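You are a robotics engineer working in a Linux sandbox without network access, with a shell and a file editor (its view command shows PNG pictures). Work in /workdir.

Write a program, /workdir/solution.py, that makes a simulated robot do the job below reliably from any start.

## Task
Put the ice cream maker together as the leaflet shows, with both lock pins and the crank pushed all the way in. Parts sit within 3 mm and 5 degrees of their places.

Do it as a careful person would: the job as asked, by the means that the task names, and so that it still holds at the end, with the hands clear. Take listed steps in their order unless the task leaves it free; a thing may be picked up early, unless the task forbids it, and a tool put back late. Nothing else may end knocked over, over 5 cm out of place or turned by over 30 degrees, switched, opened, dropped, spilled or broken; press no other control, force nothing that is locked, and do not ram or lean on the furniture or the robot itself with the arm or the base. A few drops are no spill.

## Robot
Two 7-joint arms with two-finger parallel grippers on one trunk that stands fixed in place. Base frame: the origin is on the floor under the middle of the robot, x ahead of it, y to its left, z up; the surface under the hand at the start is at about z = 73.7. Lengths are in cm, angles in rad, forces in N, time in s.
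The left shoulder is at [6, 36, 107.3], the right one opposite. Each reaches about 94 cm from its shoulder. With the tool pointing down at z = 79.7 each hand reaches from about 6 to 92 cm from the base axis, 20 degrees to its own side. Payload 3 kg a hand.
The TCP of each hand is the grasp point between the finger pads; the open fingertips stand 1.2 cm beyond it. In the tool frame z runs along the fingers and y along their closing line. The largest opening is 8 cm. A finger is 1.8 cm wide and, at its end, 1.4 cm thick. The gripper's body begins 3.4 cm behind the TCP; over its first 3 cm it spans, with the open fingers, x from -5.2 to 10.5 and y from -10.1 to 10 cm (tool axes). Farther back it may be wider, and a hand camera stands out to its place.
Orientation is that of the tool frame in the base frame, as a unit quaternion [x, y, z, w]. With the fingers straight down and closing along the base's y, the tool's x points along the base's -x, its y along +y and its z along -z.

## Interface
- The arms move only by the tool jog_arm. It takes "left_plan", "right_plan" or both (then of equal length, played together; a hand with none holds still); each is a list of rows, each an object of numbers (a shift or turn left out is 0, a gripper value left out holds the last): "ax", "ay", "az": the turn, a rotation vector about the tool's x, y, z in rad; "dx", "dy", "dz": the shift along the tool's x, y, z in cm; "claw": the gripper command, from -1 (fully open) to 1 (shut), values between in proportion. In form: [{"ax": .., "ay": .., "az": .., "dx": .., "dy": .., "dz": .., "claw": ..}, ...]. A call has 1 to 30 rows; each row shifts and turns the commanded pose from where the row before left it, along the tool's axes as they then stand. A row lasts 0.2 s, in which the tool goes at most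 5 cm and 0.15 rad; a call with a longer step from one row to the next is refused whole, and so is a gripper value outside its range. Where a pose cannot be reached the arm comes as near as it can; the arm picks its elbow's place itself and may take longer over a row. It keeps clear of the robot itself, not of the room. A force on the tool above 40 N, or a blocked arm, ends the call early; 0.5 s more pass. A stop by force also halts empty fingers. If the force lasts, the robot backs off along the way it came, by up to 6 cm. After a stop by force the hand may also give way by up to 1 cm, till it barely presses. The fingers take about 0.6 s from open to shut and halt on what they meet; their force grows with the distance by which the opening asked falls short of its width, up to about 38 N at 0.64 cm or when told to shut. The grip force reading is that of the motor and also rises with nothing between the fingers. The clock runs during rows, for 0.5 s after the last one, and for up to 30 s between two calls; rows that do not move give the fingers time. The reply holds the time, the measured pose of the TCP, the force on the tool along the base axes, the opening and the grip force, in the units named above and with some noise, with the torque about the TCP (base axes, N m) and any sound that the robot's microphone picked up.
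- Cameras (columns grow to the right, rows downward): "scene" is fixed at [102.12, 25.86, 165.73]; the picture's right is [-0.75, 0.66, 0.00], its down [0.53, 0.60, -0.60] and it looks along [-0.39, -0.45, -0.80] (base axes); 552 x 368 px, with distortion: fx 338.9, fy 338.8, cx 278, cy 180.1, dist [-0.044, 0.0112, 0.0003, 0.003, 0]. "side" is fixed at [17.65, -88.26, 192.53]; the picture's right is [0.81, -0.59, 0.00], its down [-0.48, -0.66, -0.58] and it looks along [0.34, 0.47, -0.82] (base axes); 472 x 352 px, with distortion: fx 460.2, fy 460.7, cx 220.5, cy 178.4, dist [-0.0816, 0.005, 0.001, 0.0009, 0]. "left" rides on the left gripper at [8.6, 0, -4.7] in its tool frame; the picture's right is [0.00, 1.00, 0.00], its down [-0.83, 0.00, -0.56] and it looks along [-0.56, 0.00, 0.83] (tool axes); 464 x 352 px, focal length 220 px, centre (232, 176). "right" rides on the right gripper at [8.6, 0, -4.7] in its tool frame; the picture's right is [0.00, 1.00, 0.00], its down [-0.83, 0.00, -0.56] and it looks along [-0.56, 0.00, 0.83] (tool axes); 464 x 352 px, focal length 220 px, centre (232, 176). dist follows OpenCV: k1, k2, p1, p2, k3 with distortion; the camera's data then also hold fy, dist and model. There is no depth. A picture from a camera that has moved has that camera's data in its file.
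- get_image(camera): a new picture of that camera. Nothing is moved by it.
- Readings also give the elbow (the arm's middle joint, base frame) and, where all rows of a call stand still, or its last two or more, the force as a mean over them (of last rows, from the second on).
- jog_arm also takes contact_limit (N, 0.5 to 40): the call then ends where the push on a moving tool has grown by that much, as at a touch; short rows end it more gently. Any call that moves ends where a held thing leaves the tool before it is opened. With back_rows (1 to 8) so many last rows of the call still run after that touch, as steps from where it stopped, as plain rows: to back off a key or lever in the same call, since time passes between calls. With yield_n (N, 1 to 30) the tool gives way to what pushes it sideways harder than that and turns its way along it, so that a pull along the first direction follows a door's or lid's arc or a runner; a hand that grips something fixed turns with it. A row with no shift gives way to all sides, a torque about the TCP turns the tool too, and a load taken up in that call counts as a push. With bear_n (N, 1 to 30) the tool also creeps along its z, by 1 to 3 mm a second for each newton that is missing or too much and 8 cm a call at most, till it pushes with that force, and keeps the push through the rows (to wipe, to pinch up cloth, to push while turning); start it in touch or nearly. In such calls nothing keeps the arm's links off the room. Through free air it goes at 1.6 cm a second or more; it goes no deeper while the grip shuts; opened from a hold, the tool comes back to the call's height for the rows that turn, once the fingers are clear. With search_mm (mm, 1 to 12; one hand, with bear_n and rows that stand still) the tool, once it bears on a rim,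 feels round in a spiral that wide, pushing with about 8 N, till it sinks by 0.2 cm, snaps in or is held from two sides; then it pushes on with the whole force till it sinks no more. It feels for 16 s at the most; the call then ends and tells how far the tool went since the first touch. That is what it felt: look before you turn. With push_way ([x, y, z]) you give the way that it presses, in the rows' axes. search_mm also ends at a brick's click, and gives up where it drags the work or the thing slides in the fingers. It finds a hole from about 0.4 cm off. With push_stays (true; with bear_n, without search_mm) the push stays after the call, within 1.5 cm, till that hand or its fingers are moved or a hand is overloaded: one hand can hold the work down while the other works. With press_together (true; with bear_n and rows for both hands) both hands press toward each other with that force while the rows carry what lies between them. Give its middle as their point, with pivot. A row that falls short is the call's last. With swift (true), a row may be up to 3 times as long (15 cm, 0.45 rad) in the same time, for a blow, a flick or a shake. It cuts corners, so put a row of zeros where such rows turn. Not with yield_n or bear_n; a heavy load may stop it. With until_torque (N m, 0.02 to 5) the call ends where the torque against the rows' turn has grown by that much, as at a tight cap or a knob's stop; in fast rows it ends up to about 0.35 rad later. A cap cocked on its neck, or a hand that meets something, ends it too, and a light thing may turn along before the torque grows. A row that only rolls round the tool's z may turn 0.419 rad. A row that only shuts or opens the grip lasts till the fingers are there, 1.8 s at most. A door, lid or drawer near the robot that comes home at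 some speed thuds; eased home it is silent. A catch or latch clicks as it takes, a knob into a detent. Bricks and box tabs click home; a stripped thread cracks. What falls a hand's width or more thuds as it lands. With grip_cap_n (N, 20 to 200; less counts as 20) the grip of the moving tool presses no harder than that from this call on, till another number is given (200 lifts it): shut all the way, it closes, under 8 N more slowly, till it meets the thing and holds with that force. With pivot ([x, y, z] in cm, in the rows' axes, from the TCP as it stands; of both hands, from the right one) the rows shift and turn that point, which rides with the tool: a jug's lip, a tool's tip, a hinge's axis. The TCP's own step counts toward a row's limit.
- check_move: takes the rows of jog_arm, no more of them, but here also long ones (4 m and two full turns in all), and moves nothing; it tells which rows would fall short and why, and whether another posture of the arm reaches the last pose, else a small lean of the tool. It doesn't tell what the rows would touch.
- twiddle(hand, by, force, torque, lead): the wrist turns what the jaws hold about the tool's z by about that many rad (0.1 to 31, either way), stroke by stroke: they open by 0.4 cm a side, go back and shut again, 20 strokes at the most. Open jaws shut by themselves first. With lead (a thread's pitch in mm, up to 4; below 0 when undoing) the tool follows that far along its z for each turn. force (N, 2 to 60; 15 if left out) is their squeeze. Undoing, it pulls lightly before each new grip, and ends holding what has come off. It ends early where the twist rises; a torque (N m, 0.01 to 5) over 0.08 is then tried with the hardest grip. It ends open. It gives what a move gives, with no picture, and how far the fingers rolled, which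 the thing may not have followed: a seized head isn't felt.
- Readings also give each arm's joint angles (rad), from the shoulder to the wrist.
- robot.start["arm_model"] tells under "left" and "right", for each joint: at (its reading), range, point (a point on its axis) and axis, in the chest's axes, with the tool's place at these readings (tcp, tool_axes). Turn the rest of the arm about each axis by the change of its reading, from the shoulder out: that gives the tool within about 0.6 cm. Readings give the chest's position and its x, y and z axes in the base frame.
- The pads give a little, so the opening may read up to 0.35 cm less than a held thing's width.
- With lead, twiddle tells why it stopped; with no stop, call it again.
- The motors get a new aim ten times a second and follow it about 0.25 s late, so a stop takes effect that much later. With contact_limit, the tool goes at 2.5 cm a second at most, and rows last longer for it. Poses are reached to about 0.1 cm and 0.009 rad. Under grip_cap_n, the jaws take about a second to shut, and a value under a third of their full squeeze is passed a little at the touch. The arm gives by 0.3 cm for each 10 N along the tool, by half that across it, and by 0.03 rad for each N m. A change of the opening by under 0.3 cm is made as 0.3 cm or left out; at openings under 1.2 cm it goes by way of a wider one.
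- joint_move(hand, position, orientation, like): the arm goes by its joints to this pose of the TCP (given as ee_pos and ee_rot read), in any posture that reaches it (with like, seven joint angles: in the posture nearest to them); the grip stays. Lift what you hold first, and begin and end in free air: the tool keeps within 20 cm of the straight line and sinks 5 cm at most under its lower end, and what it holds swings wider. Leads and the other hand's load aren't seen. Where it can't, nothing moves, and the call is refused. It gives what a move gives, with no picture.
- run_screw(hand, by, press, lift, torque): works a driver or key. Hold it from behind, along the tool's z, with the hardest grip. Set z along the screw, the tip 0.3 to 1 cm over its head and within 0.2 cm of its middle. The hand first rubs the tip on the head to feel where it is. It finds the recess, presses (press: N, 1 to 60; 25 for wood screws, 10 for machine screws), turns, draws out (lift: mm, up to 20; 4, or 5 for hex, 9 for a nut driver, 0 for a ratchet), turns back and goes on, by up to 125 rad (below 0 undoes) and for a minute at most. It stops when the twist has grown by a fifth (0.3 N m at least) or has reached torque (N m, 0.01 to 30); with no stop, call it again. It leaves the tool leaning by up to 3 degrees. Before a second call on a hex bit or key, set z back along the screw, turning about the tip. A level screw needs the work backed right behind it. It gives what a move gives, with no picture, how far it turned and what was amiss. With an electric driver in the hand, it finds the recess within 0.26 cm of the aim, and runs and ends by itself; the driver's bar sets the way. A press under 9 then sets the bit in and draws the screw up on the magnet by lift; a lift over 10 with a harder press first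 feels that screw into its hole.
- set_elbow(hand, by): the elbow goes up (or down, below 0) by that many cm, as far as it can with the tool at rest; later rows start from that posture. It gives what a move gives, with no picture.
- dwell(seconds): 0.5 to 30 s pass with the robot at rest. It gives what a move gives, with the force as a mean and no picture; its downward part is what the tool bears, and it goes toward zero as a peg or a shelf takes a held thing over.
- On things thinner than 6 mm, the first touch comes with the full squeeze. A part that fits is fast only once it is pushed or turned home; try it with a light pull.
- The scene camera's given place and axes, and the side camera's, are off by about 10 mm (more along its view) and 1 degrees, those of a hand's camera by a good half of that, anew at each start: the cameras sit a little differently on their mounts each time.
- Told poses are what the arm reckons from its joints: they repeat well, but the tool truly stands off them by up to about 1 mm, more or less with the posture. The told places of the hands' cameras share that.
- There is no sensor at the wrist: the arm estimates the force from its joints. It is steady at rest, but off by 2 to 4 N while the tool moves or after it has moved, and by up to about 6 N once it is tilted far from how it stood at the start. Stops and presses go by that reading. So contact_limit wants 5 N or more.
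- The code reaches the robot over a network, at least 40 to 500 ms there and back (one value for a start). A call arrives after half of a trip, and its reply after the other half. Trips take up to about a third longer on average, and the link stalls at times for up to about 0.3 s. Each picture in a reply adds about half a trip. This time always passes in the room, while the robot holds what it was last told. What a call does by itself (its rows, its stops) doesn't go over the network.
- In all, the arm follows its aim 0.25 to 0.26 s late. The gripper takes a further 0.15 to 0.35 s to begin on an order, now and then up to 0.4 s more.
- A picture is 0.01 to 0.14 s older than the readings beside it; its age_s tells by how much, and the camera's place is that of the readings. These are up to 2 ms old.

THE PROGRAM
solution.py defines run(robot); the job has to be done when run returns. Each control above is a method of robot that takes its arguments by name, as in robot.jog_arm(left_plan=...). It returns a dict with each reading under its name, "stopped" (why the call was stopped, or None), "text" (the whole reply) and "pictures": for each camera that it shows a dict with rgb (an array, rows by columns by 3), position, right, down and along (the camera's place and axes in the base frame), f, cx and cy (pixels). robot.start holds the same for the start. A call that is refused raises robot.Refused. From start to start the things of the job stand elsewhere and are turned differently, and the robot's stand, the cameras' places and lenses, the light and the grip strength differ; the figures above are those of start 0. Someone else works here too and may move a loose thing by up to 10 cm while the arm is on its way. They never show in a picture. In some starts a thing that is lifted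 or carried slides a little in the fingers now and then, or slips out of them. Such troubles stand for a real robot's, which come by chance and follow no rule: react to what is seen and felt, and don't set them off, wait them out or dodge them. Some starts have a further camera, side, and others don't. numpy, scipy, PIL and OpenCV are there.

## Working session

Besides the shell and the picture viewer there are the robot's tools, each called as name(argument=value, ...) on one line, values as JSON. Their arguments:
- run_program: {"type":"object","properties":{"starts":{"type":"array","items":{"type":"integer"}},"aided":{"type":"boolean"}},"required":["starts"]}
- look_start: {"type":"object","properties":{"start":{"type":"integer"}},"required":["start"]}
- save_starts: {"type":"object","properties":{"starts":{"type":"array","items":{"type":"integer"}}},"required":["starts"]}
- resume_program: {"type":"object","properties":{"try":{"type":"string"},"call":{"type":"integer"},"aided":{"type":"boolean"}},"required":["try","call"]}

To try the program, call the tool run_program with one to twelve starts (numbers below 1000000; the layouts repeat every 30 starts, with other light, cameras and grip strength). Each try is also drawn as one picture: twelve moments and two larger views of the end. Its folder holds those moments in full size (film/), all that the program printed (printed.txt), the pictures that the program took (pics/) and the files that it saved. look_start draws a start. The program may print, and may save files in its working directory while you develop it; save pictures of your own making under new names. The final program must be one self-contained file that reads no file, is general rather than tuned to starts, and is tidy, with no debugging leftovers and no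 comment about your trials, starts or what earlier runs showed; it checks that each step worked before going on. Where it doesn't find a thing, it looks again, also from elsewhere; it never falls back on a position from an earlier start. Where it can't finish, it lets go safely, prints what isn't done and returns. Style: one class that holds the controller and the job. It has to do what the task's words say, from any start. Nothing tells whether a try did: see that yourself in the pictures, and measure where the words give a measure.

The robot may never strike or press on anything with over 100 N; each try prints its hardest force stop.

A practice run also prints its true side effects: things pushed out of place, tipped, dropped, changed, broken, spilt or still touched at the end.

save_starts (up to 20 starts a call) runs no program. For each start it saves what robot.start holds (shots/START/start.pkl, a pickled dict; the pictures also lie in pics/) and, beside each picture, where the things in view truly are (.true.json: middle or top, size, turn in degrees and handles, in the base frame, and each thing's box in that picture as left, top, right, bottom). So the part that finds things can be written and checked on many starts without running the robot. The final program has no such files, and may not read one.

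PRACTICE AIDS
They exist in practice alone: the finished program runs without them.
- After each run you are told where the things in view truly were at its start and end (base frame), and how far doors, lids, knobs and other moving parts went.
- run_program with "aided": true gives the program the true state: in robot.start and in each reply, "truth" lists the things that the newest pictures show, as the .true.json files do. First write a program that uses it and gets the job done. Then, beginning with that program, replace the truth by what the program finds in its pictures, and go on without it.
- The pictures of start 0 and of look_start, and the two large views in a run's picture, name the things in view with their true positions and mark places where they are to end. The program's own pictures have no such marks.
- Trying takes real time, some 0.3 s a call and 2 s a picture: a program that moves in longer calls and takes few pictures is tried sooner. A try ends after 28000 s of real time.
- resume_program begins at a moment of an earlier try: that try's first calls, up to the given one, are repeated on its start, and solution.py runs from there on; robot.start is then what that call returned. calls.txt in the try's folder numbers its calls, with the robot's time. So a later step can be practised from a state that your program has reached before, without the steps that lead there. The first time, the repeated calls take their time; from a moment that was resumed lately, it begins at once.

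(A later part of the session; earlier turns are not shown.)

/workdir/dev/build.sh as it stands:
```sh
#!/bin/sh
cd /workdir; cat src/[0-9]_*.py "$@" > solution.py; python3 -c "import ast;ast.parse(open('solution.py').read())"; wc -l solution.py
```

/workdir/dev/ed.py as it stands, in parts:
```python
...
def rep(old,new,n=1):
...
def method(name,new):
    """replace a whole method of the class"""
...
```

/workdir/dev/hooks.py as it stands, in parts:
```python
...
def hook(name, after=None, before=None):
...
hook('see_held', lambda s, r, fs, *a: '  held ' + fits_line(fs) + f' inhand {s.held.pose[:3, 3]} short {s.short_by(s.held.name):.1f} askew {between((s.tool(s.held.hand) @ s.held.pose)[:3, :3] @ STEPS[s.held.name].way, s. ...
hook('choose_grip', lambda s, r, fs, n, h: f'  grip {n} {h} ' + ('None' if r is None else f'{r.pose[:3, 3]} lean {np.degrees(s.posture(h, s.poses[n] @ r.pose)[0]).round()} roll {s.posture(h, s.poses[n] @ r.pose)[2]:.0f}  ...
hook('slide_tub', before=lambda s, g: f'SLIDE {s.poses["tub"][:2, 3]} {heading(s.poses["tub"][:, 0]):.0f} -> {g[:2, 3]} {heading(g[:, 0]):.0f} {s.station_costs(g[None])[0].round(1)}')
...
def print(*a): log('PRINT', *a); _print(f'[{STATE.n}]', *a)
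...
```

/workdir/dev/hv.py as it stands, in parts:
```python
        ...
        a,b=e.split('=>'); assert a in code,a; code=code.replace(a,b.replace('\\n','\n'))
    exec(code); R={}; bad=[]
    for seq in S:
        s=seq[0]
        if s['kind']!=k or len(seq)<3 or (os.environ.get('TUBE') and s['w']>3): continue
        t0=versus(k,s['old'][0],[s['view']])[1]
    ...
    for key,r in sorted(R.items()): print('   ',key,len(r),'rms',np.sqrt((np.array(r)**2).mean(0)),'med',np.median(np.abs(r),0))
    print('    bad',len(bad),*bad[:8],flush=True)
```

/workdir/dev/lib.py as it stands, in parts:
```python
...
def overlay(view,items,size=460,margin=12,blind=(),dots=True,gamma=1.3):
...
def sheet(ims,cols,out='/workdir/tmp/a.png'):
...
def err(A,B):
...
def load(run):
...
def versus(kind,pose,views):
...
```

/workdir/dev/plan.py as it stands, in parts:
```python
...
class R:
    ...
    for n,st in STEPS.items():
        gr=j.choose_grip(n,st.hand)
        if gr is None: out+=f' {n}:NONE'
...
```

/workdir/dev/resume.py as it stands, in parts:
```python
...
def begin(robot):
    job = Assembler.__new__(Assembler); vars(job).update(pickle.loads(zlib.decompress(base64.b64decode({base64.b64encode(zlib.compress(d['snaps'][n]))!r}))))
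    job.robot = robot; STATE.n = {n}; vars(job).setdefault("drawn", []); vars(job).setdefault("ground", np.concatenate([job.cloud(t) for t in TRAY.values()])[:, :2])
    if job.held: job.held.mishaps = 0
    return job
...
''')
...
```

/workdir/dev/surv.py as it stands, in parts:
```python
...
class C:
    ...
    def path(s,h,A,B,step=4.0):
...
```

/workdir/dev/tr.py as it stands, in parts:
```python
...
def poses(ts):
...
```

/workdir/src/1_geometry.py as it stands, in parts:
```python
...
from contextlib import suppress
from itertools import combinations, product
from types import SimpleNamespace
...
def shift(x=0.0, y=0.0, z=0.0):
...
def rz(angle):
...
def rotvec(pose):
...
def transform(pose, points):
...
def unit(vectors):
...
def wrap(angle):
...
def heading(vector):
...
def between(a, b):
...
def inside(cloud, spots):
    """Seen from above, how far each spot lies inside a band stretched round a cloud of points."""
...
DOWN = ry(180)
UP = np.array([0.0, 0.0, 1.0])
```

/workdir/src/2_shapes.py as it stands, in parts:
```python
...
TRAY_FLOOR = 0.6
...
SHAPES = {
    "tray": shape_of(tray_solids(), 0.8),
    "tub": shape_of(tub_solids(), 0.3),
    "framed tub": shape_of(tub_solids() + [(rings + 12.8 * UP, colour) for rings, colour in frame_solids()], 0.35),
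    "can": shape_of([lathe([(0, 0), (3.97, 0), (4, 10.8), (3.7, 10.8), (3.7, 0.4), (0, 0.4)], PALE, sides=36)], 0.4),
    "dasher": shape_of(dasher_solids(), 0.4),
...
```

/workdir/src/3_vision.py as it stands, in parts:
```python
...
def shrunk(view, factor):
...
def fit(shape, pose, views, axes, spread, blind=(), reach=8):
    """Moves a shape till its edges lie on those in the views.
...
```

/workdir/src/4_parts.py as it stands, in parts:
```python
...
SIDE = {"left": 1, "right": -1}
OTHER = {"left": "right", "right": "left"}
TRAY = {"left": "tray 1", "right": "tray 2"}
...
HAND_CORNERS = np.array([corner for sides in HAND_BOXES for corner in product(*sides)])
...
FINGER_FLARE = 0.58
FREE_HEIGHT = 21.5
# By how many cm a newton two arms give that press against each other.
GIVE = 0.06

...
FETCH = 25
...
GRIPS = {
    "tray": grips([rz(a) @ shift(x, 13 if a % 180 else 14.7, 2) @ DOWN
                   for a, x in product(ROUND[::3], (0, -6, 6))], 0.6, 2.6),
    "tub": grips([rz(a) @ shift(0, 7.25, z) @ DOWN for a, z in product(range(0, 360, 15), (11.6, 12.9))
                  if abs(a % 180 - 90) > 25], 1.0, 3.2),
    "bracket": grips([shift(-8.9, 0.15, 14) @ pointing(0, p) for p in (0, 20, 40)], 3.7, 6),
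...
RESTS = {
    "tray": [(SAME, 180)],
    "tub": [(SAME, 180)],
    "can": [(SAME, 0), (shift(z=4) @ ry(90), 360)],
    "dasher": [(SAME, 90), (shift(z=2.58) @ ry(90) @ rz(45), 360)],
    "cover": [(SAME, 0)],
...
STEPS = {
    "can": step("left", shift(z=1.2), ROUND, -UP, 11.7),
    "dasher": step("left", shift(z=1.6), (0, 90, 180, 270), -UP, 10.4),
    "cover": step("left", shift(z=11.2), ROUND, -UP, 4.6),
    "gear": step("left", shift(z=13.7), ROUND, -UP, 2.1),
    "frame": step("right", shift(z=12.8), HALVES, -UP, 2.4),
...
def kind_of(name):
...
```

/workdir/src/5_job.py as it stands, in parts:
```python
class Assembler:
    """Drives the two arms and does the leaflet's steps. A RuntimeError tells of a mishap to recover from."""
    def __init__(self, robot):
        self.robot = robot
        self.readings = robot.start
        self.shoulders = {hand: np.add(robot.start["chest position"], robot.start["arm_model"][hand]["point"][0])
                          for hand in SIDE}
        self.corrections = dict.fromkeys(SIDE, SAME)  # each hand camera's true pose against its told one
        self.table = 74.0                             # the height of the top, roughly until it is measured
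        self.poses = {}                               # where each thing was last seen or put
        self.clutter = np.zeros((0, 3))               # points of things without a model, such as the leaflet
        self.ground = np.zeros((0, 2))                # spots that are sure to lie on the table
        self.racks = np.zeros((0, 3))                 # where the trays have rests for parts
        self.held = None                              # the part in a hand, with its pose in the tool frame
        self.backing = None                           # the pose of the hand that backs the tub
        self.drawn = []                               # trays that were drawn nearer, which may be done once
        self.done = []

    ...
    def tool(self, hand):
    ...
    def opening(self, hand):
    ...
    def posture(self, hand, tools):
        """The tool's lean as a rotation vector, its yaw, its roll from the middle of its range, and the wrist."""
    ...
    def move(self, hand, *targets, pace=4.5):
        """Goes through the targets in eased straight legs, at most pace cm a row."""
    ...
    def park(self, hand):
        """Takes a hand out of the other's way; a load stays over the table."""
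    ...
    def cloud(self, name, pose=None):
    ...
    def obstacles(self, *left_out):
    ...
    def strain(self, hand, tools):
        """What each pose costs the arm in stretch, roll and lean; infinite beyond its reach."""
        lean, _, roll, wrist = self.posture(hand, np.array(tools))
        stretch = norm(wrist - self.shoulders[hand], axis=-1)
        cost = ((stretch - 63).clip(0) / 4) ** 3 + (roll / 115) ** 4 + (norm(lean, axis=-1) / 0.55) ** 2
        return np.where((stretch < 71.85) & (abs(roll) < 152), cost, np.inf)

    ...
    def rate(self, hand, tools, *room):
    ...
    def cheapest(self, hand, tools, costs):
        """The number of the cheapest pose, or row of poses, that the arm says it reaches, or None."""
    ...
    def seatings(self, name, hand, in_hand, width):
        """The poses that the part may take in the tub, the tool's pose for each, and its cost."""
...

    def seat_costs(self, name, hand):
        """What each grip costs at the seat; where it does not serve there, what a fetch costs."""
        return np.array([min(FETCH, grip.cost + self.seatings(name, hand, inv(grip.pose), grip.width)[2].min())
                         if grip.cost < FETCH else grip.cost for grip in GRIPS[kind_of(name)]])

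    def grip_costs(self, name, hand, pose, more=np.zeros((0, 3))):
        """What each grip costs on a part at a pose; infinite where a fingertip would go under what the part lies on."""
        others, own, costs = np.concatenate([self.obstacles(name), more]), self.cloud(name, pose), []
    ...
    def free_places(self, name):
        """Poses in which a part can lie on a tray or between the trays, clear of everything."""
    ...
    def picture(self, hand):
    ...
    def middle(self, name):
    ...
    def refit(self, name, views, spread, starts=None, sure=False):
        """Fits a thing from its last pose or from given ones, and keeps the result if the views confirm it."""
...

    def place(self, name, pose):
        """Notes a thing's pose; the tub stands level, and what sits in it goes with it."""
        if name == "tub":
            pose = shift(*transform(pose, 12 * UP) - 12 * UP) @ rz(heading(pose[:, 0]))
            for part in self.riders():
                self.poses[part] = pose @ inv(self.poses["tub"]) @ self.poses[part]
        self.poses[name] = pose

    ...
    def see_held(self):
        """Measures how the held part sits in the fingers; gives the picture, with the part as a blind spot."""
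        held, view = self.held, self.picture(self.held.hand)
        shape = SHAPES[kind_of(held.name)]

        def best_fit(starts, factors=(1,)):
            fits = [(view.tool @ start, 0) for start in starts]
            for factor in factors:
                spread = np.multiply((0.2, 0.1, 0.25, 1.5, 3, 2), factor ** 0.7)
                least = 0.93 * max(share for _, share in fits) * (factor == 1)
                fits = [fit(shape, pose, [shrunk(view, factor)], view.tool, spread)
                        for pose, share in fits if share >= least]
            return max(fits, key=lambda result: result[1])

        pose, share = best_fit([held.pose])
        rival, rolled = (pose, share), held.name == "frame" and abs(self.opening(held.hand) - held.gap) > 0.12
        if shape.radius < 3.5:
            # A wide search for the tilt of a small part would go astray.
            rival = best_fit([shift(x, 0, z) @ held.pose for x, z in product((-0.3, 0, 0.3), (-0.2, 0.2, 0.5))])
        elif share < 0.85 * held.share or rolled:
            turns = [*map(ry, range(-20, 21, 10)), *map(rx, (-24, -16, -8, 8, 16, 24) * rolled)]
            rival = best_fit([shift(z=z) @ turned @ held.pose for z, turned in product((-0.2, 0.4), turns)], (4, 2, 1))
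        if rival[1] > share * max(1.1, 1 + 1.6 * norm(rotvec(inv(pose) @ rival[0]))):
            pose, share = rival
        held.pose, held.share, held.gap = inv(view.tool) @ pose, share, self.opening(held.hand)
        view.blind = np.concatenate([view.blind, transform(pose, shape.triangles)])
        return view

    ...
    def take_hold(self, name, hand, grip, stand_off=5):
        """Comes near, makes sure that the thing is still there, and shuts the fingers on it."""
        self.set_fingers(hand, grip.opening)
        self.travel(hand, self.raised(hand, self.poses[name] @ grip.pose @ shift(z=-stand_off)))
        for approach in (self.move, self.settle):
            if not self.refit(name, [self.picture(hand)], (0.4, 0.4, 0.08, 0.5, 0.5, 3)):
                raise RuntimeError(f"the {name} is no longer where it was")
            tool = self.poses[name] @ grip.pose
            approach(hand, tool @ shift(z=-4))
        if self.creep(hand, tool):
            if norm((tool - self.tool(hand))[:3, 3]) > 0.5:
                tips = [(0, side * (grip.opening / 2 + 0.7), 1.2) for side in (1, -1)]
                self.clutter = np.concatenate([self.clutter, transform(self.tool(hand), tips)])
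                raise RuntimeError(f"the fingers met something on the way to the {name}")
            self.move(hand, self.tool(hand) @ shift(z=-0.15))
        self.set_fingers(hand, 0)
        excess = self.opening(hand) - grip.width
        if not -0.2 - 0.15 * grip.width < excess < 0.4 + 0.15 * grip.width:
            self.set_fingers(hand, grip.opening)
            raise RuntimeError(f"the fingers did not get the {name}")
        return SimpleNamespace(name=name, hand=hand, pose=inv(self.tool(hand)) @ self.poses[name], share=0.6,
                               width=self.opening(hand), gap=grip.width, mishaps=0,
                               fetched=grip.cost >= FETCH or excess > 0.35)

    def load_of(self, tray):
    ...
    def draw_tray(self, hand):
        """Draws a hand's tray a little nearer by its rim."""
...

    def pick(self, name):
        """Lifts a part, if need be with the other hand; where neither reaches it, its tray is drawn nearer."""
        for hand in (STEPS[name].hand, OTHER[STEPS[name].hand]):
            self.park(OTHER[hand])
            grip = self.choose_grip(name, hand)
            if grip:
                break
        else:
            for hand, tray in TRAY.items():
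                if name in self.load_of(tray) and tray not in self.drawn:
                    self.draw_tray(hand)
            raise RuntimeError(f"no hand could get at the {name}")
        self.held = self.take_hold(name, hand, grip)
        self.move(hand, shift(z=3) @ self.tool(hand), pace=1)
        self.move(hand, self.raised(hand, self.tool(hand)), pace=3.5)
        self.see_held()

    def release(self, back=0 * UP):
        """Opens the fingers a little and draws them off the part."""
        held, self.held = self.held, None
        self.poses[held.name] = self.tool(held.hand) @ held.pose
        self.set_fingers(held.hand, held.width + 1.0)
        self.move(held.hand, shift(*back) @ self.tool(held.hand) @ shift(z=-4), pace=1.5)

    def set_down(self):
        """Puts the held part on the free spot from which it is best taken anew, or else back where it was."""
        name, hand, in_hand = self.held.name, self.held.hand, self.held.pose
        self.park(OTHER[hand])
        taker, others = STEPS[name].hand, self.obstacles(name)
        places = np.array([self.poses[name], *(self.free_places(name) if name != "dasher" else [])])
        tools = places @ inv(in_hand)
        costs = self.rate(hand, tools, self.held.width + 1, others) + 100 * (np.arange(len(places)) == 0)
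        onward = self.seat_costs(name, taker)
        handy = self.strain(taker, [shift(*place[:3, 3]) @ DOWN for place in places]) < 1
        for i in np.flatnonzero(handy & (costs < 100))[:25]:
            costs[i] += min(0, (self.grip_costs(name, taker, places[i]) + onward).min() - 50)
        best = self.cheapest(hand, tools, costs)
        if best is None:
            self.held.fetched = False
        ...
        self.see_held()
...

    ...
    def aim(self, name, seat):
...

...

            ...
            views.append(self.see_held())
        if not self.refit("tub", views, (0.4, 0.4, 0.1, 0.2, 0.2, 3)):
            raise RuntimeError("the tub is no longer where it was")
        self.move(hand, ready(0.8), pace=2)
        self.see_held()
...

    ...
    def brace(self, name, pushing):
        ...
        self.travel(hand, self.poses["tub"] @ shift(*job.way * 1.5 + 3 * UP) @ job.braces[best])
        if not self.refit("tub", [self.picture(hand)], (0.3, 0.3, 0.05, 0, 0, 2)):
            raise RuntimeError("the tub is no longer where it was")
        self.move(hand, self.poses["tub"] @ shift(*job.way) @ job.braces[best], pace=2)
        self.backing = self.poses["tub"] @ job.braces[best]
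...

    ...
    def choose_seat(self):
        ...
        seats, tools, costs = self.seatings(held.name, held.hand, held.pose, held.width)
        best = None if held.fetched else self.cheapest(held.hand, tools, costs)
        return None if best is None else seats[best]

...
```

```bash
cd /workdir/dev && cat > /workdir/tmp/q.py <<'E'
import sys; sys.path.insert(0,'/workdir/dev')
from lib import *
d=load('041_start310')
for n in (305,309,311,313,330,332):
    fs=[f for f in d.fits if f['n']==n and f['kind']=='frame']
    v=d.views[fs[0]['views'][0]]; st=inv(v.tool)@fs[0]['pose']
    print(n)
    for f in [fs[0]]+[f for f in fs[1:] if abs(f['spread'][0]-0.2)<1e-6]:
        p,s=f['out']; e,t=versus('frame',p,[v]); print('  ',f'{s:.2f}',err(inv(v.tool)@p,st),e,wrap(heading(p[:,0])-t['yaw']).round(1),between(p[:3,2],UP).round(1),t['tilt'])
E
python3 /workdir/tmp/q.py; grep -l "held.pkl" *.py; python3 rival.py 032 033 034 039 040 041
```

```text
305
   0.59 [ 0.08  0.07 -0.02 -1.09  0.54 -1.26] [ 0.09 -0.08 -0.06] 0.5 1.6 1
309
   0.37 [-0.41 -0.1  -0.02  0.89 -7.33  2.62] [ 0.06 -0.05 -0.09] -5.0 7.7 2
   0.45 [-0.01  0.03  0.08 -0.55  0.3  -3.16] [ 0.04 -0.04 -0.1 ] 0.5 1.4 2
   0.45 [-0.01  0.04  0.1  -0.79  0.45 -3.27] [ 0.04 -0.04 -0.13] 0.6 1.7 2
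   0.45 [-0.01  0.03  0.08 -0.63  0.29 -3.17] [ 0.04 -0.05 -0.1 ] 0.5 1.5 2
   0.44 [-0.03  0.06  0.08 -0.84  0.34 -3.49] [ 0.06 -0.03 -0.1 ] 0.8 1.8 2
   0.47 [-0.01  0.04  0.1  -0.7   0.44 -3.24] [ 0.04 -0.04 -0.12] 0.6 1.6 2
   0.45 [-0.01  0.03  0.08 -0.61  0.31 -3.17] [ 0.04 -0.05 -0.1 ] 0.5 1.5 2
   0.45 [-0.02  0.05  0.09 -1.22  0.54 -3.54] [ 0.06 -0.06 -0.12] 0.8 2.2 2
   0.45 [ 0.15  0.19  0.06 -2.3   0.74 -4.46] [-0.09  0.04 -0.07] 1.6 3.4 2
311
   0.42 [-0.14  0.01 -0.06 -0.58 -1.85  0.3 ] [ 0.05 -0.01 -0.03] -5.0 1.6 7
313
   0.39 [-0.26  0.02 -0.13 -0.33 -2.75 -1.45] [ 0.15 -0.08 -0.07] -3.7 3.0 5
330
   0.41 [-0.22  0.05  0.04 -0.26 -4.26 -2.04] [-0.03 -0.11 -0.12] -2.1 4.4 8
332
   0.66 [ 0.03  0.23 -0.18 -0.92 -1.16 -2.73] [ 0.04 -0.03 -0.02] -0.1 2.3 3
dims3.py
fr2.py
fr3.py
fr4.py
fr5.py
heldset.py
heldtest.py
hv.py
119
1.01 033/250:395 crank 0.40->0.40 err 0.21/1 -> 0.37/7 d [-2. -8. -0.]
1.03 033/254:340 crank 0.43->0.45 err 0.27/1 -> 0.22/1 d [-0.  0. -0.]
1.03 033/253:384 crank 0.41->0.42 err 0.30/1 -> 0.48/3 d [-0.  4. -0.]
1.04 034/261:383 crank 0.49->0.51 err 0.14/1 -> 0.34/6 d [-1. -5. -1.]
1.05 033/253:365 crank 0.48->0.51 err 0.18/4 -> 0.13/2 d [ 0.  3. -0.]
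1.06 033/252:344 crank 0.47->0.50 err 0.11/1 -> 0.22/3 d [-0.  3. -0.]
1.07 040/272:448 crank 0.45->0.49 err 0.17/4 -> 0.16/1 d [-0.  4. -0.]
1.07 040/278:424 crank 0.40->0.43 err 0.09/0 -> 0.32/1 d [-1. -1.  0.]
1.08 039/271:242 frame 0.47->0.50 err 0.17/0 -> 0.10/0 d [ 2. -2. -0.]
1.11 040/273:230 frame 0.43->0.47 err 0.10/1 -> 0.14/10 d [-6. -9.  3.]
1.13 032/242:610 crank 0.42->0.47 err 0.16/0 -> 0.27/6 d [ 1. -6.  1.]
1.13 039/267:362 crank 0.43->0.48 err 0.10/2 -> 0.12/0 d [0. 2. 0.]
1.13 033/249:372 crank 0.40->0.46 err 0.29/5 -> 0.05/0 d [ 1.  5. -0.]
1.13 032/243:565 crank 0.42->0.48 err 0.17/177 -> 0.08/176 d [ 0. -2. -0.]
1.13 034/257:418 crank 0.42->0.47 err 0.38/0 -> 0.17/3 d [ 2. -4.  1.]
1.14 032/247:458 crank 0.46->0.52 err 0.23/4 -> 0.05/0 d [-1.  4. -1.]
1.15 039/264:410 crank 0.32->0.37 err 0.09/1 -> 0.76/3 d [-0. -2.  0.]
1.16 032/246:434 crank 0.37->0.43 err 0.30/1 -> 0.31/1 d [-0. -2.  0.]
1.16 039/290:403 crank 0.43->0.50 err 0.12/3 -> 0.12/0 d [-0.  4.  0.]
1.17 033/251:380 crank 0.35->0.41 err 0.05/0 -> 0.39/3 d [-0. -3. -0.]
1.17 034/258:330 crank 0.35->0.41 err 0.27/5 -> 0.31/2 d [-0.  3. -0.]
1.18 041/311:302 frame 0.46->0.54 err 0.09/2 -> 0.10/3 d [ 6. -0.  1.]
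1.18 032/248:484 crank 0.36->0.42 err 0.44/2 -> 0.56/0 d [1. 1. 0.]
1.19 040/275:420 crank 0.40->0.47 err 0.26/2 -> 0.29/1 d [-0.  2.  0.]
1.20 040/273:532 crank 0.36->0.43 err 0.40/1 -> 0.48/1 d [1. 1. 0.]
1.22 034/258:199 frame 0.41->0.50 err 0.07/1 -> 0.14/1 d [3. 0. 0.]
1.25 041/310:309 frame 0.37->0.47 err 0.11/6 -> 0.14/0 d [-1.  8. -6.]
1.28 041/311:463 crank 0.38->0.49 err 0.14/2 -> 0.10/0 d [-1.  4.  0.]
1.29 032/248:473 crank 0.37->0.47 err 0.18/2 -> 0.41/0 d [-1.  1.  0.]
1.40 034/262:352 crank 0.39->0.54 err 0.25/3 -> 0.63/4 d [-2. -8. -0.]
1.43 041/311:451 crank 0.32->0.45 err 0.38/4 -> 0.14/3 d [-0. -7.  1.]
1.45 039/271:206 frame 0.24->0.35 err 0.23/8 -> 0.88/4 d [ 1. -5.  1.]
1.64 041/313:396 crank 0.30->0.49 err 0.26/4 -> 0.11/0 d [-0. -4. -0.]
1.68 032/243:577 crank 0.27->0.46 err 0.27/175 -> 0.12/172 d [0. 4. 0.]
1.71 032/241:280 frame 0.31->0.53 err 0.15/7 -> 0.20/2 d [10. -0. -0.]
1.71 040/277:346 crank 0.30->0.52 err 0.14/2 -> 0.23/1 d [ 0. -3.  0.]
1.79 040/275:220 frame 0.26->0.47 err 0.34/8 -> 0.22/0 d [8. 1. 0.]
1.81 040/273:272 frame 0.35->0.64 err 0.46/7 -> 0.14/0 d [ 7.  4. -1.]
1.83 034/256:231 frame 0.22->0.40 err 0.07/2 -> 0.10/0 d [ 1. -2.  3.]
1.87 041/311:268 frame 0.26->0.49 err 0.44/4 -> 0.57/1 d [-10.  -0.  -2.]
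1.96 041/320:242 frame 0.21->0.41 err 0.59/11 -> 0.12/1 d [15.  1.  0.]
2.01 033/251:207 frame 0.30->0.60 err 0.31/7 -> 0.30/1 d [-8. -1. -1.]
2.05 041/310:242 cover 0.28->0.58 err 0.56/1 -> 0.07/1 d [ 0. -2.  0.]
2.15 032/240:317 frame 0.19->0.40 err 0.11/0 -> 0.04/0 d [-0.  1.  2.]
2.19 032/242:375 frame 0.20->0.45 err 0.21/5 -> 0.07/1 d [ 3. -7.  1.]
2.23 039/290:221 frame 0.22->0.49 err 0.58/15 -> 0.12/1 d [17.  0.  1.]
2.30 032/243:85 can 0.28->0.63 err 1.44/0 -> 0.09/0 d [-1. -1. -0.]
2.31 041/311:236 frame 0.23->0.54 err 0.49/13 -> 0.24/1 d [-17.  -1.  -0.]
2.78 039/266:253 frame 0.19->0.52 err 0.25/2 -> 0.08/0 d [ 1. -1.  2.]
3.44 032/242:355 frame 0.15->0.53 err 0.23/4 -> 0.15/2 d [-0. -6. -1.]
5.97 039/290:253 frame 0.10->0.63 err 1.95/0 -> 0.04/1 d [-0. -2. -2.]
```

```bash
cd /workdir/dev && cat > /workdir/tmp/q.py <<'E'
import sys; sys.path.insert(0,'/workdir/dev')
from lib import *
d=load('041_start310'); ims=[]
for n in (305,309,311,313,330,332):
    fs=[f for f in d.fits if f['n']==n and f['kind']=='frame']
    v=d.views[fs[0]['views'][0]]; ims.append(overlay(v,[('frame',fs[0]['out'][0])],margin=40))
sheet(ims,3)
E
python3 /workdir/tmp/q.py
```

```text
(no output)
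```

View /workdir/tmp/a.png

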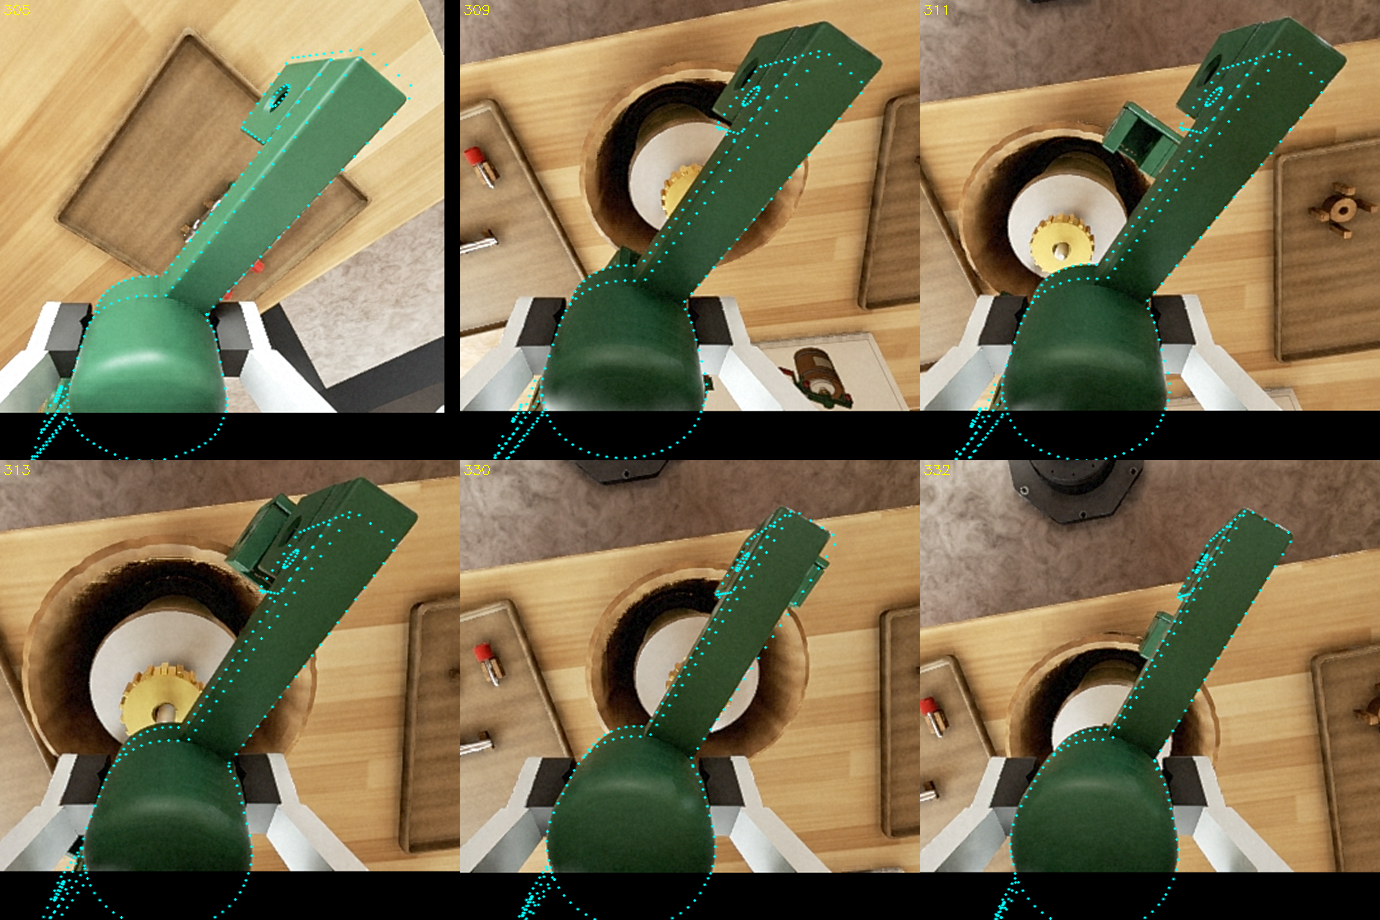

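```bash
cd /workdir/dev && cat heldset.py; ls -la ../tmp/held.pkl
```

```text
from lib import *
import re
out=[]
for r in sorted(glob.glob('/workdir/runs/0[1-9]*/dump.pkl')):
    run=r.split('/')[-2]
    if run[:3]<'028': continue
    d=load(run); L=open(r.replace('dump.pkl','log.txt')).read()
    picks=[int(n) for n in re.findall(r'\[(\d+)\]\s+grip ',L)]
    logged={int(n):np.array(p.split(),float) for n,p in re.findall(r'\[(\d+)\]\s+held .*inhand \[([^\]]*)\]',L)}
    widths={int(n):float(w) for n,w in re.findall(r'\[(\d+)\]\s+\. [lr] .*? w ([\d.]+) ',L)}
    g={}
    for f in d.fits:
        if f['by']=='fit_from' or (f['held'] and kind_of(f['held'])==f['kind'] and f['n'] in logged): g.setdefault(f['n'],[]).append(f)
    seqs={}
    for n,fs in g.items():
        v=d.views[fs[0]['views'][0]]; v.blind=v.blind[:2*len(FINGER.triangles)]; v.smooth=None; v.rgb=cv2.imencode('.png',v.rgb)[1] if v.rgb.ndim==3 else v.rgb
        old=min(fs,key=lambda f:norm((inv(v.tool)@f['out'][0])[:3,3]-logged[n]))['out']
        seqs.setdefault(max([0]+[p for p in picks if p<n]),[]).append(dict(n=n,kind=fs[0]['kind'],view=v,start=inv(v.tool)@fs[0]['pose'],old=old,run=run,w=widths[max(k for k in widths if k<n)]))
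    out+=list(seqs.values())
pickle.dump(out,open('/workdir/tmp/held.pkl','wb')); print(len(out),sum(map(len,out)))
-rw-r--r-- 1 agent agent 439210517 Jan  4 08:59 ../tmp/held.pkl
```

```bash
cd /workdir/dev && sed -i "s/    out+=list(seqs.values())/    out+=[s for s in seqs.values() if s[0]['kind'] in ('frame','crank')]/" heldset.py && time python3 heldset.py && sed -i "s/R={}; bad=\[\]/R={}; bad=[]; t00=time.time()/; s/print('    bad',len(bad),\*bad\[:8\],flush=True)/print('    bad',len(bad),*bad[:12],round(time.time()-t00),'s',flush=True)/; s/if s\['kind'\]!=k or/if s['kind']!=k or (k=='frame' and s['w']<3 and s['w']>1.6) or/" hv.py && cat > ../tmp/v1.py <<'E'
def see_held(self):
    held, view = self.held, self.picture(self.held.hand)
    shape = SHAPES[kind_of(held.name)]

    def merit(result):
        return result[1] / (1 + 1.6 * norm(rotvec(inv(view.tool @ held.pose) @ result[0])))

    def best_fit(starts, factors=(1,)):
        fits = [(view.tool @ start, 0) for start in starts]
        for factor in factors:
            spread = np.multiply((0.2, 0.1, 0.25, 1.5, 3, 2), factor ** 0.7)
            least = 0.93 * max(share for _, share in fits) * (factor == 1)
            fits = [fit(shape, pose, [shrunk(view, factor)], view.tool, spread)
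                    for pose, share in fits if share >= least]
        return max(fits, key=merit)

    pose, share = best_fit([held.pose])
    rival, rolled = (pose, share), held.name == "frame" and abs(self.opening(held.hand) - held.gap) > 0.12
    if shape.radius < 3.5:
        # A wide search for the tilt of a small part would go astray.
        rival = best_fit([shift(x, 0, z) @ held.pose for x, z in product((-0.3, 0, 0.3), (-0.2, 0.2, 0.5))])
    elif share < 0.85 * held.share or rolled:
        turns = [*map(ry, range(-20, 21, 10)), *map(rx, (-24, -16, -8, 8, 16, 24) * rolled)]
        rival = best_fit([shift(z=z) @ turned @ held.pose for z, turned in product((-0.2, 0.4), turns)], (4, 2, 1))
    if rival[1] > 1.1 * share and merit(rival) > merit((pose, share)):
        pose, share = rival
    held.pose, held.share, held.gap = inv(view.tool) @ pose, share, self.opening(held.hand)
    view.blind = np.concatenate([view.blind, transform(pose, shape.triangles)])
    return view
E
sed 's/elif share < 0.85 \* held.share or rolled/elif share < 0.85 * held.share or held.name == "frame"/' ../tmp/v1.py > ../tmp/v2.py
(python3 hv.py frame '' ../tmp/v1.py > ../tmp/o1.txt; python3 hv.py crank '' ../tmp/v1.py >> ../tmp/o1.txt) & python3 hv.py frame ../tmp/v2.py > ../tmp/o2.txt; wait; cat ../tmp/o1.txt ../tmp/o2.txt
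```

```text
121 516
frame 
    all 156 rms [0.88 1.04 0.1  0.08] med [0.36 0.62 0.07 0.05]
    bad 9 032/243:291 032/246:240 032/246:242 033/250:249 034/256:231 041/310:309 041/310:311 041/310:313 041/310:330 51 s
frame ../tmp/v1.py
    all 156 rms [0.59 0.81 0.1  0.08] med [0.36 0.56 0.07 0.05]
    bad 5 032/243:291 032/246:240 032/246:242 033/250:249 034/256:231 57 s
crank 
    all 188 rms [ 0.   25.81  0.17  0.19] med [0.   0.63 0.1  0.08]
    bad 28 028/229:370 028/229:372 028/229:374 028/229:377 032/242:655 032/242:657 032/242:662 032/243:575 032/243:577 032/243:579 032/243:583 033/253:380 35 s
crank ../tmp/v1.py
    all 188 rms [ 0.   25.81  0.17  0.2 ] med [0.   0.66 0.11 0.09]
    bad 29 028/229:370 028/229:372 028/229:374 028/229:377 032/242:655 032/242:657 032/242:662 032/243:575 032/243:577 032/243:579 032/243:583 032/248:486 33 s
frame ../tmp/v2.py
    all 156 rms [0.58 0.8  0.1  0.08] med [0.35 0.58 0.07 0.05]
    bad 4 032/243:291 032/246:240 032/246:242 034/256:231 190 s
real	0m50.609s
user	0m50.284s
sys	0m2.683s
```

```bash
cd /workdir && rm -rf tmp/src_041 && cp -r src tmp/src_041 && cat > tmp/e.py <<'E'
import sys; sys.path.insert(0,'dev')
from ed import *
method('see_held','''
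    def see_held(self):
        """Measures how the held part sits in the fingers; gives the picture, with the part as a blind spot."""
        held, view = self.held, self.picture(self.held.hand)
        shape = SHAPES[kind_of(held.name)]

        def merit(result):
            return result[1] / (1 + 1.6 * norm(rotvec(inv(view.tool @ held.pose) @ result[0])))

        def best_fit(starts, factors=(1,)):
            fits = [(view.tool @ start, 0) for start in starts]
            for factor in factors:
                spread = np.multiply((0.2, 0.1, 0.25, 1.5, 3, 2), factor ** 0.7)
                least = 0.93 * max(share for _, share in fits) * (factor == 1)
                fits = [fit(shape, pose, [shrunk(view, factor)], view.tool, spread)
                        for pose, share in fits if share >= least]
            return max(fits, key=merit)

        pose, share = rival = best_fit([held.pose])
        if shape.radius < 3.5:
            # A wide search for the tilt of a small part would go astray.
            rival = best_fit([shift(x, 0, z) @ held.pose for x, z in product((-0.3, 0, 0.3), (-0.2, 0.2, 0.5))])
        elif share < 0.85 * held.share or held.name == "frame":
            rolled = held.name == "frame" and abs(self.opening(held.hand) - held.gap) > 0.12
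            turns = [*map(ry, range(-20, 21, 10)), *map(rx, (-24, -16, -8, 8, 16, 24) * rolled)]
            rival = best_fit([shift(z=z) @ turned @ held.pose for z, turned in product((-0.2, 0.4), turns)], (4, 2, 1))
        if rival[1] > 1.1 * share:
            pose, share = max((pose, share), rival, key=merit)
        held.pose, held.share, held.gap = inv(view.tool) @ pose, share, self.opening(held.hand)
        view.blind = np.concatenate([view.blind, transform(pose, shape.triangles)])
        return view
''')
rep('''FREE_HEIGHT = 21.5
''','''FREE_HEIGHT = 21.5
ARM_LENGTH = 71.85
''')
rep("(stretch < 71.85)","(stretch < ARM_LENGTH)")
method('raised','''
    def within_reach(self, hand, tool):
        """The pose, drawn in on its level if the arm is too short for it."""
        *level, rise = self.posture(hand, tool)[3] - self.shoulders[hand]
        spare = np.sqrt((ARM_LENGTH - 0.4) ** 2 - rise ** 2) - norm(level)
        return shift(*unit(np.array(level)) * min(0, spare)) @ tool

    def raised(self, hand, tool):
        """The pose, lifted till the hand and its load pass over all the parts."""
        points = [HAND_CORNERS, [1.5 * UP]]
        if self.held and self.held.hand == hand:
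            points.append(transform(self.held.pose, SHAPES[kind_of(self.held.name)].cloud))
        lowest = transform(tool, np.concatenate(points))[:, 2].min()
        return self.within_reach(hand, shift(z=max(0, self.table + FREE_HEIGHT - lowest)) @ tool)
''')
rep('''        self.move(held.hand, shift(*back) @ self.tool(held.hand) @ shift(z=-4), pace=1.5)
''','''        self.move(held.hand, self.within_reach(held.hand, shift(*back) @ self.tool(held.hand) @ shift(z=-4)), pace=1.5)
''')
rep('''self.cheapest(held.hand, tools, costs)
        return None if best is None else seats[best]''','''self.cheapest(held.hand, [(tool @ shift(z=-4), tool) for tool in tools], costs)
        return None if best is None else seats[best]''')
method('choose_grip','''
    def choose_grip(self, name):
        """The hand and the grip that serve best both where the part lies and at its seat, or None."""
        choices, pose = GRIPS[kind_of(name)], self.poses[name]
        costs = {hand: self.grip_costs(name, hand, pose) + self.seat_costs(name, hand) for hand in SIDE}
        for hand in sorted(SIDE, key=lambda hand: costs[hand].min()):
            self.park(OTHER[hand])
            best = self.cheapest(hand, [pose @ grip.pose for grip in choices], costs[hand])
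            if best is not None:
                return hand, choices[best]
        return None
''')
method('seat_costs','''
    def seat_costs(self, name, hand):
        """What each grip costs at the seat, or as a fetch if it does not serve there; the step's own hand is preferred."""
        costs = [min(FETCH, grip.cost + self.seatings(name, hand, inv(grip.pose), grip.width)[2].min())
                 if grip.cost < FETCH else grip.cost for grip in GRIPS[kind_of(name)]]
        return np.array(costs) + 3 * (hand != STEPS[name].hand)
''')
method('pick','''
    def pick(self, name):
        """Lifts a part; where neither hand reaches it, its tray is drawn nearer."""
        choice = self.choose_grip(name)
        if not choice:
            for hand, tray in TRAY.items():
                if name in self.load_of(tray) and tray not in self.drawn:
                    self.draw_tray(hand)
            raise RuntimeError(f"no hand could get at the {name}")
        hand, grip = choice
        self.held = self.take_hold(name, hand, grip)
        self.move(hand, shift(z=3) @ self.tool(hand), pace=1)
        self.move(hand, self.raised(hand, self.tool(hand)), pace=3.5)
        self.see_held()
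''')
rep('''        taker, others = STEPS[name].hand, self.obstacles(name)
        places = np.array([self.poses[name], *(self.free_places(name) if name != "dasher" else [])])
        tools = places @ inv(in_hand)
        costs = self.rate(hand, tools, self.held.width + 1, others) + 100 * (np.arange(len(places)) == 0)
        onward = self.seat_costs(name, taker)
        handy = self.strain(taker, [shift(*place[:3, 3]) @ DOWN for place in places]) < 1
        for i in np.flatnonzero(handy & (costs < 100))[:25]:
            costs[i] += min(0, (self.grip_costs(name, taker, places[i]) + onward).min() - 50)
        best = self.cheapest(hand, tools, costs)
''','''        places = np.array([self.poses[name], *(self.free_places(name) if name != "dasher" else [])])
        tools = places @ inv(in_hand)
        costs = self.rate(hand, tools, self.held.width + 1, self.obstacles(name)) + 100 * (np.arange(len(places)) == 0)
        best = self.cheapest(hand, tools, np.minimum(*(self.retake_costs(name, taker, places, costs) for taker in SIDE)))
''')
rep('''    def choose_grip(self, name):''','''    def retake_costs(self, name, hand, places, costs):
        """Adds to the cost of each place that of taking the part on from there; only the likely ones are worked out."""
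        onward, totals = self.seat_costs(name, hand), costs + 60
        holds = np.array([grip.pose for grip in GRIPS[kind_of(name)]])
        least = [(self.strain(hand, place @ holds) + onward).min() for place in places]
        for i in np.argsort(costs + least)[:25]:
            totals[i] = costs[i] + min(60, (self.grip_costs(name, hand, places[i]) + onward).min())
        return totals

    def choose_grip(self, name):''')
rep('''            if not self.refit(name, [self.picture(hand)], (0.4, 0.4, 0.08, 0.5, 0.5, 3)):
                raise RuntimeError(f"the {name} is no longer where it was")
''','''            self.confirm(name, [self.picture(hand)], (0.4, 0.4, 0.08, 0.5, 0.5, 3))
''')
rep('''        if not self.refit("tub", views, (0.4, 0.4, 0.1, 0.2, 0.2, 3)):
            raise RuntimeError("the tub is no longer where it was")
''','''        self.confirm("tub", views, (0.4, 0.4, 0.1, 0.2, 0.2, 3))
''')
rep('''        if not self.refit("tub", [self.picture(hand)], (0.3, 0.3, 0.05, 0, 0, 2)):
            raise RuntimeError("the tub is no longer where it was")
''','''        self.confirm("tub", [self.picture(hand)], (0.3, 0.3, 0.05, 0, 0, 2))
''')
rep('''    def place(self, name, pose):''','''    def confirm(self, name, views, spread):
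        """Refits a thing on the way to it. If it is missed again where it has since been found, the views are poor."""
        if not self.refit(name, views, spread) and norm(self.middle(name) - self.missed_at) > 0.7:
            self.missed_at = self.middle(name)
            raise RuntimeError(f"the {name} is no longer where it was")

    def place(self, name, pose):''')
rep('''        self.drawn = []  ''','''        self.missed_at = np.zeros(3)                  # where a thing was last not seen on the way to it
        self.drawn = []  ''')
rep("""hook('choose_grip', lambda s, r, fs, n, h: f'  grip {n} {h} ' + ('None' if r is None else f'{r.pose[:3, 3]} lean {np.degrees(s.posture(h, s.poses[n] @ r.pose)[0]).round()} roll {s.posture(h, s.poses[n] @ r.pose)[2]:.0f} strain {s.strain(h, s.poses[n] @ r.pose):.1f}'))""",
"""def grip_line(s, n, h, r): return f'{h} {r.pose[:3, 3]} lean {np.degrees(s.posture(h, s.poses[n] @ r.pose)[0]).round()} roll {s.posture(h, s.poses[n] @ r.pose)[2]:.0f} strain {s.strain(h, s.poses[n] @ r.pose):.1f}'
hook('choose_grip', lambda s, r, fs, n: f'  grip {n} ' + ('None' if r is None else grip_line(s, n, *r)))""")
E
python3 tmp/e.py && cat > tmp/q.py <<'E'
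import sys; sys.path.insert(0,'/workdir/dev')
from plan import *
for run,n in (('041_start320',242),('041_start311',268),('041_start310',359),('039_start290',221),('040_start275',220),('039_start271',206)):
    d=pickle.load(open(glob.glob(f'/workdir/runs/{run}*/dump.pkl')[0],'rb'))
    if n not in d['snaps']: print(run,sorted(d['snaps'])); continue
    j=Assembler(R()); vars(j).update(pickle.loads(d['snaps'][n])); t=time.time()
    name,hand=j.held.name,j.held.hand
    places=np.array([j.poses[name],*j.free_places(name)]); tools=places@inv(j.held.pose)
    costs=j.rate(hand,tools,j.held.width+1,j.obstacles(name))+100*(np.arange(len(places))==0)
    print(run,name,len(places),(places[:,2,2]>0.9).sum(),(costs<99).sum(),'tub',j.poses['tub'][:2,3],heading(j.poses['tub'][:,0]).round())
    for h in SIDE:
        c=j.retake_costs(name,h,places,costs); i=c.argmin(); g=j.grip_costs(name,h,places[i]); o=j.seat_costs(name,h); k=(g+o).argmin()
        print('  ',h,places[i][:3,3],heading(places[i][:,0]).round(),'put',costs[i].round(1),'grip',g[k].round(1),'seat',o[k].round(1),np.degrees(j.posture(h,places[i]@GRIPS[name][k].pose)[0]).round(),round(time.time()-t),'s')
E
python3 tmp/q.py
```

```text
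041_start320 frame 561 152 3 tub [65.55 13.53] -41.0
   left [83.45 -1.66 74.58] -42.0 put 11.5 grip 9.2 seat 25.7 [-7. -7.  0.] 3 s
   right [82.4  -3.05 74.58] -51.0 put 5.0 grip 5.6 seat 2.3 [-10. -28.   0.] 5 s
041_start311 frame 446 132 1 tub [63.39 13.33] -52.0
   left [61.18 29.26 74.57] 158.0 put 7.6 grip 0.8 seat 18.9 [-8. -6.  0.] 3 s
   right [61.18 29.26 74.57] 158.0 put 7.6 grip 7.8 seat 25.0 [14. -6.  0.] 4 s
041_start310 frame 794 206 7 tub [62.85  8.09] -35.0
   left [69.59 -7.42 75.13] -32.0 put 9.7 grip 2.3 seat 3.9 [-5. -8.  0.] 3 s
   right [ 78.49 -16.26  75.13] 110.0 put 1.3 grip 1.7 seat 1.2 [ 0.  0. -0.] 6 s
039_start290 frame 503 143 3 tub [65.96 13.75] -42.0
   left [77.95 -1.38 74.05] -12.0 put 8.7 grip 5.8 seat 4.0 [ -2. -10.   0.] 3 s
   right [77.95 -1.38 74.05] -12.0 put 8.7 grip 4.7 seat 5.4 [ -2. -10.   0.] 4 s
040_start275 frame 417 115 1 tub [57.78 24.78] -62.0
   left [80.18  1.56 74.04] -95.0 put 1.2 grip 4.5 seat 4.4 [-18.  -9.   0.] 4 s
   right [80.18  1.56 74.04] -95.0 put 1.2 grip 6.6 seat 2.2 [ 16. -12.   0.] 5 s
039_start271 frame 295 92 2 tub [66.32 10.07] -41.0
   left [79.7  -3.22 75.4 ] -32.0 put 2.0 grip inf seat 4.0 [-0. -0.  0.] 3 s
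   right [79.7  -3.22 75.4 ] -32.0 put 2.0 grip 4.9 seat 1.5 [ -0. -10.   0.] 5 s
```

```bash
cd /workdir && cat > tmp/e.py <<'E'
import sys; sys.path.insert(0,'dev')
from ed import *
method('free_places','''
    def free_places(self):
        """Poses within reach in which the held part can lie on a tray or between the trays, clear of everything."""
        name, dice = self.held.name, np.random.default_rng(0)
        taken, racks = cKDTree(self.obstacles(name)), cKDTree(self.racks[:, :2])
        spots = dice.uniform(self.ground.min(0), self.ground.max(0), (2000, 2))
        spots = spots[(inside(self.ground, spots) > 5) & (norm(spots - self.poses["tub"][:2, 3], axis=1) > 12)]
        on_tray = np.any([inside(self.cloud(tray), spots) > 0 for tray in TRAY.values()], axis=0)
        lies = np.array([rz(yaw) @ rest for yaw in range(0, 360, 20) for rest, _ in RESTS[kind_of(name)]])
        for spot in np.c_[spots, self.table + TRAY_FLOOR * on_tray]:
            poses = shift(*spot) @ rz(dice.uniform(0, 20)) @ lies
            for pose in poses[self.strain(self.held.hand, poses @ inv(self.held.pose)) < np.inf]:
                points = self.cloud(name, pose)[::3]
                if (racks.query(points[:, :2])[0].min() > 2.5 and taken.query(points)[0].min() > 1.5
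                        and inside(self.ground, points).min() > 1):
                    yield pose
''')
rep('*(self.free_places(name) if name != "dasher" else [])','*islice(self.free_places(), 1500 * (name != "dasher"))')
rep('from itertools import combinations, product','from itertools import combinations, islice, product')
E
python3 tmp/e.py; sed -i 's/\*j.free_places(name)/*islice(j.free_places(),1500)/' tmp/q.py; python3 tmp/q.py
```

```text
041_start320 frame 218 65 34 tub [65.55 13.53] -41.0
   left [73.55 -2.26 74.58] -5.0 put 2.3 grip 2.5 seat 3.9 [-4. -9.  0.] 5 s
   right [73.55 -2.26 74.58] -5.0 put 2.3 grip 2.0 seat 3.8 [-0. -0.  0.] 10 s
041_start311 frame 518 142 24 tub [63.39 13.33] -52.0
   left [79.6   2.97 75.17] -140.0 put 9.5 grip 6.0 seat 3.9 [  1. -10.   0.] 4 s
   right [81.39 -9.07 75.17] 120.0 put 2.4 grip 5.7 seat 4.3 [-5. -9.  0.] 8 s
041_start310 frame 1290 303 91 tub [62.85  8.09] -35.0
   left [75.27 -9.41 75.13] 109.0 put 2.9 grip 4.6 seat 5.8 [-12. -16.   0.] 7 s
   right [ 76.61 -10.03  75.13] 103.0 put 1.1 grip 1.7 seat 1.2 [ 0.  0. -0.] 13 s
039_start290 frame 189 57 20 tub [65.96 13.75] -42.0
   left [77.95 -1.38 74.05] -17.0 put 6.9 grip 3.0 seat 4.3 [ -6. -19.   0.] 3 s
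   right [79.74 -1.68 74.05] -33.0 put 5.8 grip 3.2 seat 2.8 [ -7. -29.   0.] 6 s
040_start275 frame 159 64 53 tub [57.78 24.78] -62.0
   left [77.05  8.98 74.04] -70.0 put 2.9 grip 0.9 seat 4.1 [-6. -8.  0.] 5 s
   right [80.08 -1.11 74.04] -101.0 put 0.8 grip 4.2 seat 2.2 [ 15. -14.   0.] 7 s
039_start271 frame 377 120 74 tub [66.32 10.07] -41.0
   left [77.43 -4.29 75.4 ] -11.0 put 2.7 grip 8.6 seat 4.1 [ -2. -10.   0.] 4 s
   right [74.14 -4.28 75.4 ] -17.0 put 1.6 grip 1.6 seat 2.2 [-0. -0.  0.] 8 s
```

```bash
cd /workdir && sed -i 's/vars(job).setdefault("drawn", \[\]);/vars(job).setdefault("drawn", []); vars(job).setdefault("missed_at", np.zeros(3));/' dev/resume.py && sh dev/build.sh dev/hooks.py && awk 'length>120{print FILENAME": "FNR}' src/*.py; python3 -m pyflakes solution.py 2>/dev/null | head
```

```text
1644 solution.py
src/5_job.py: 221
src/5_job.py: 604
```

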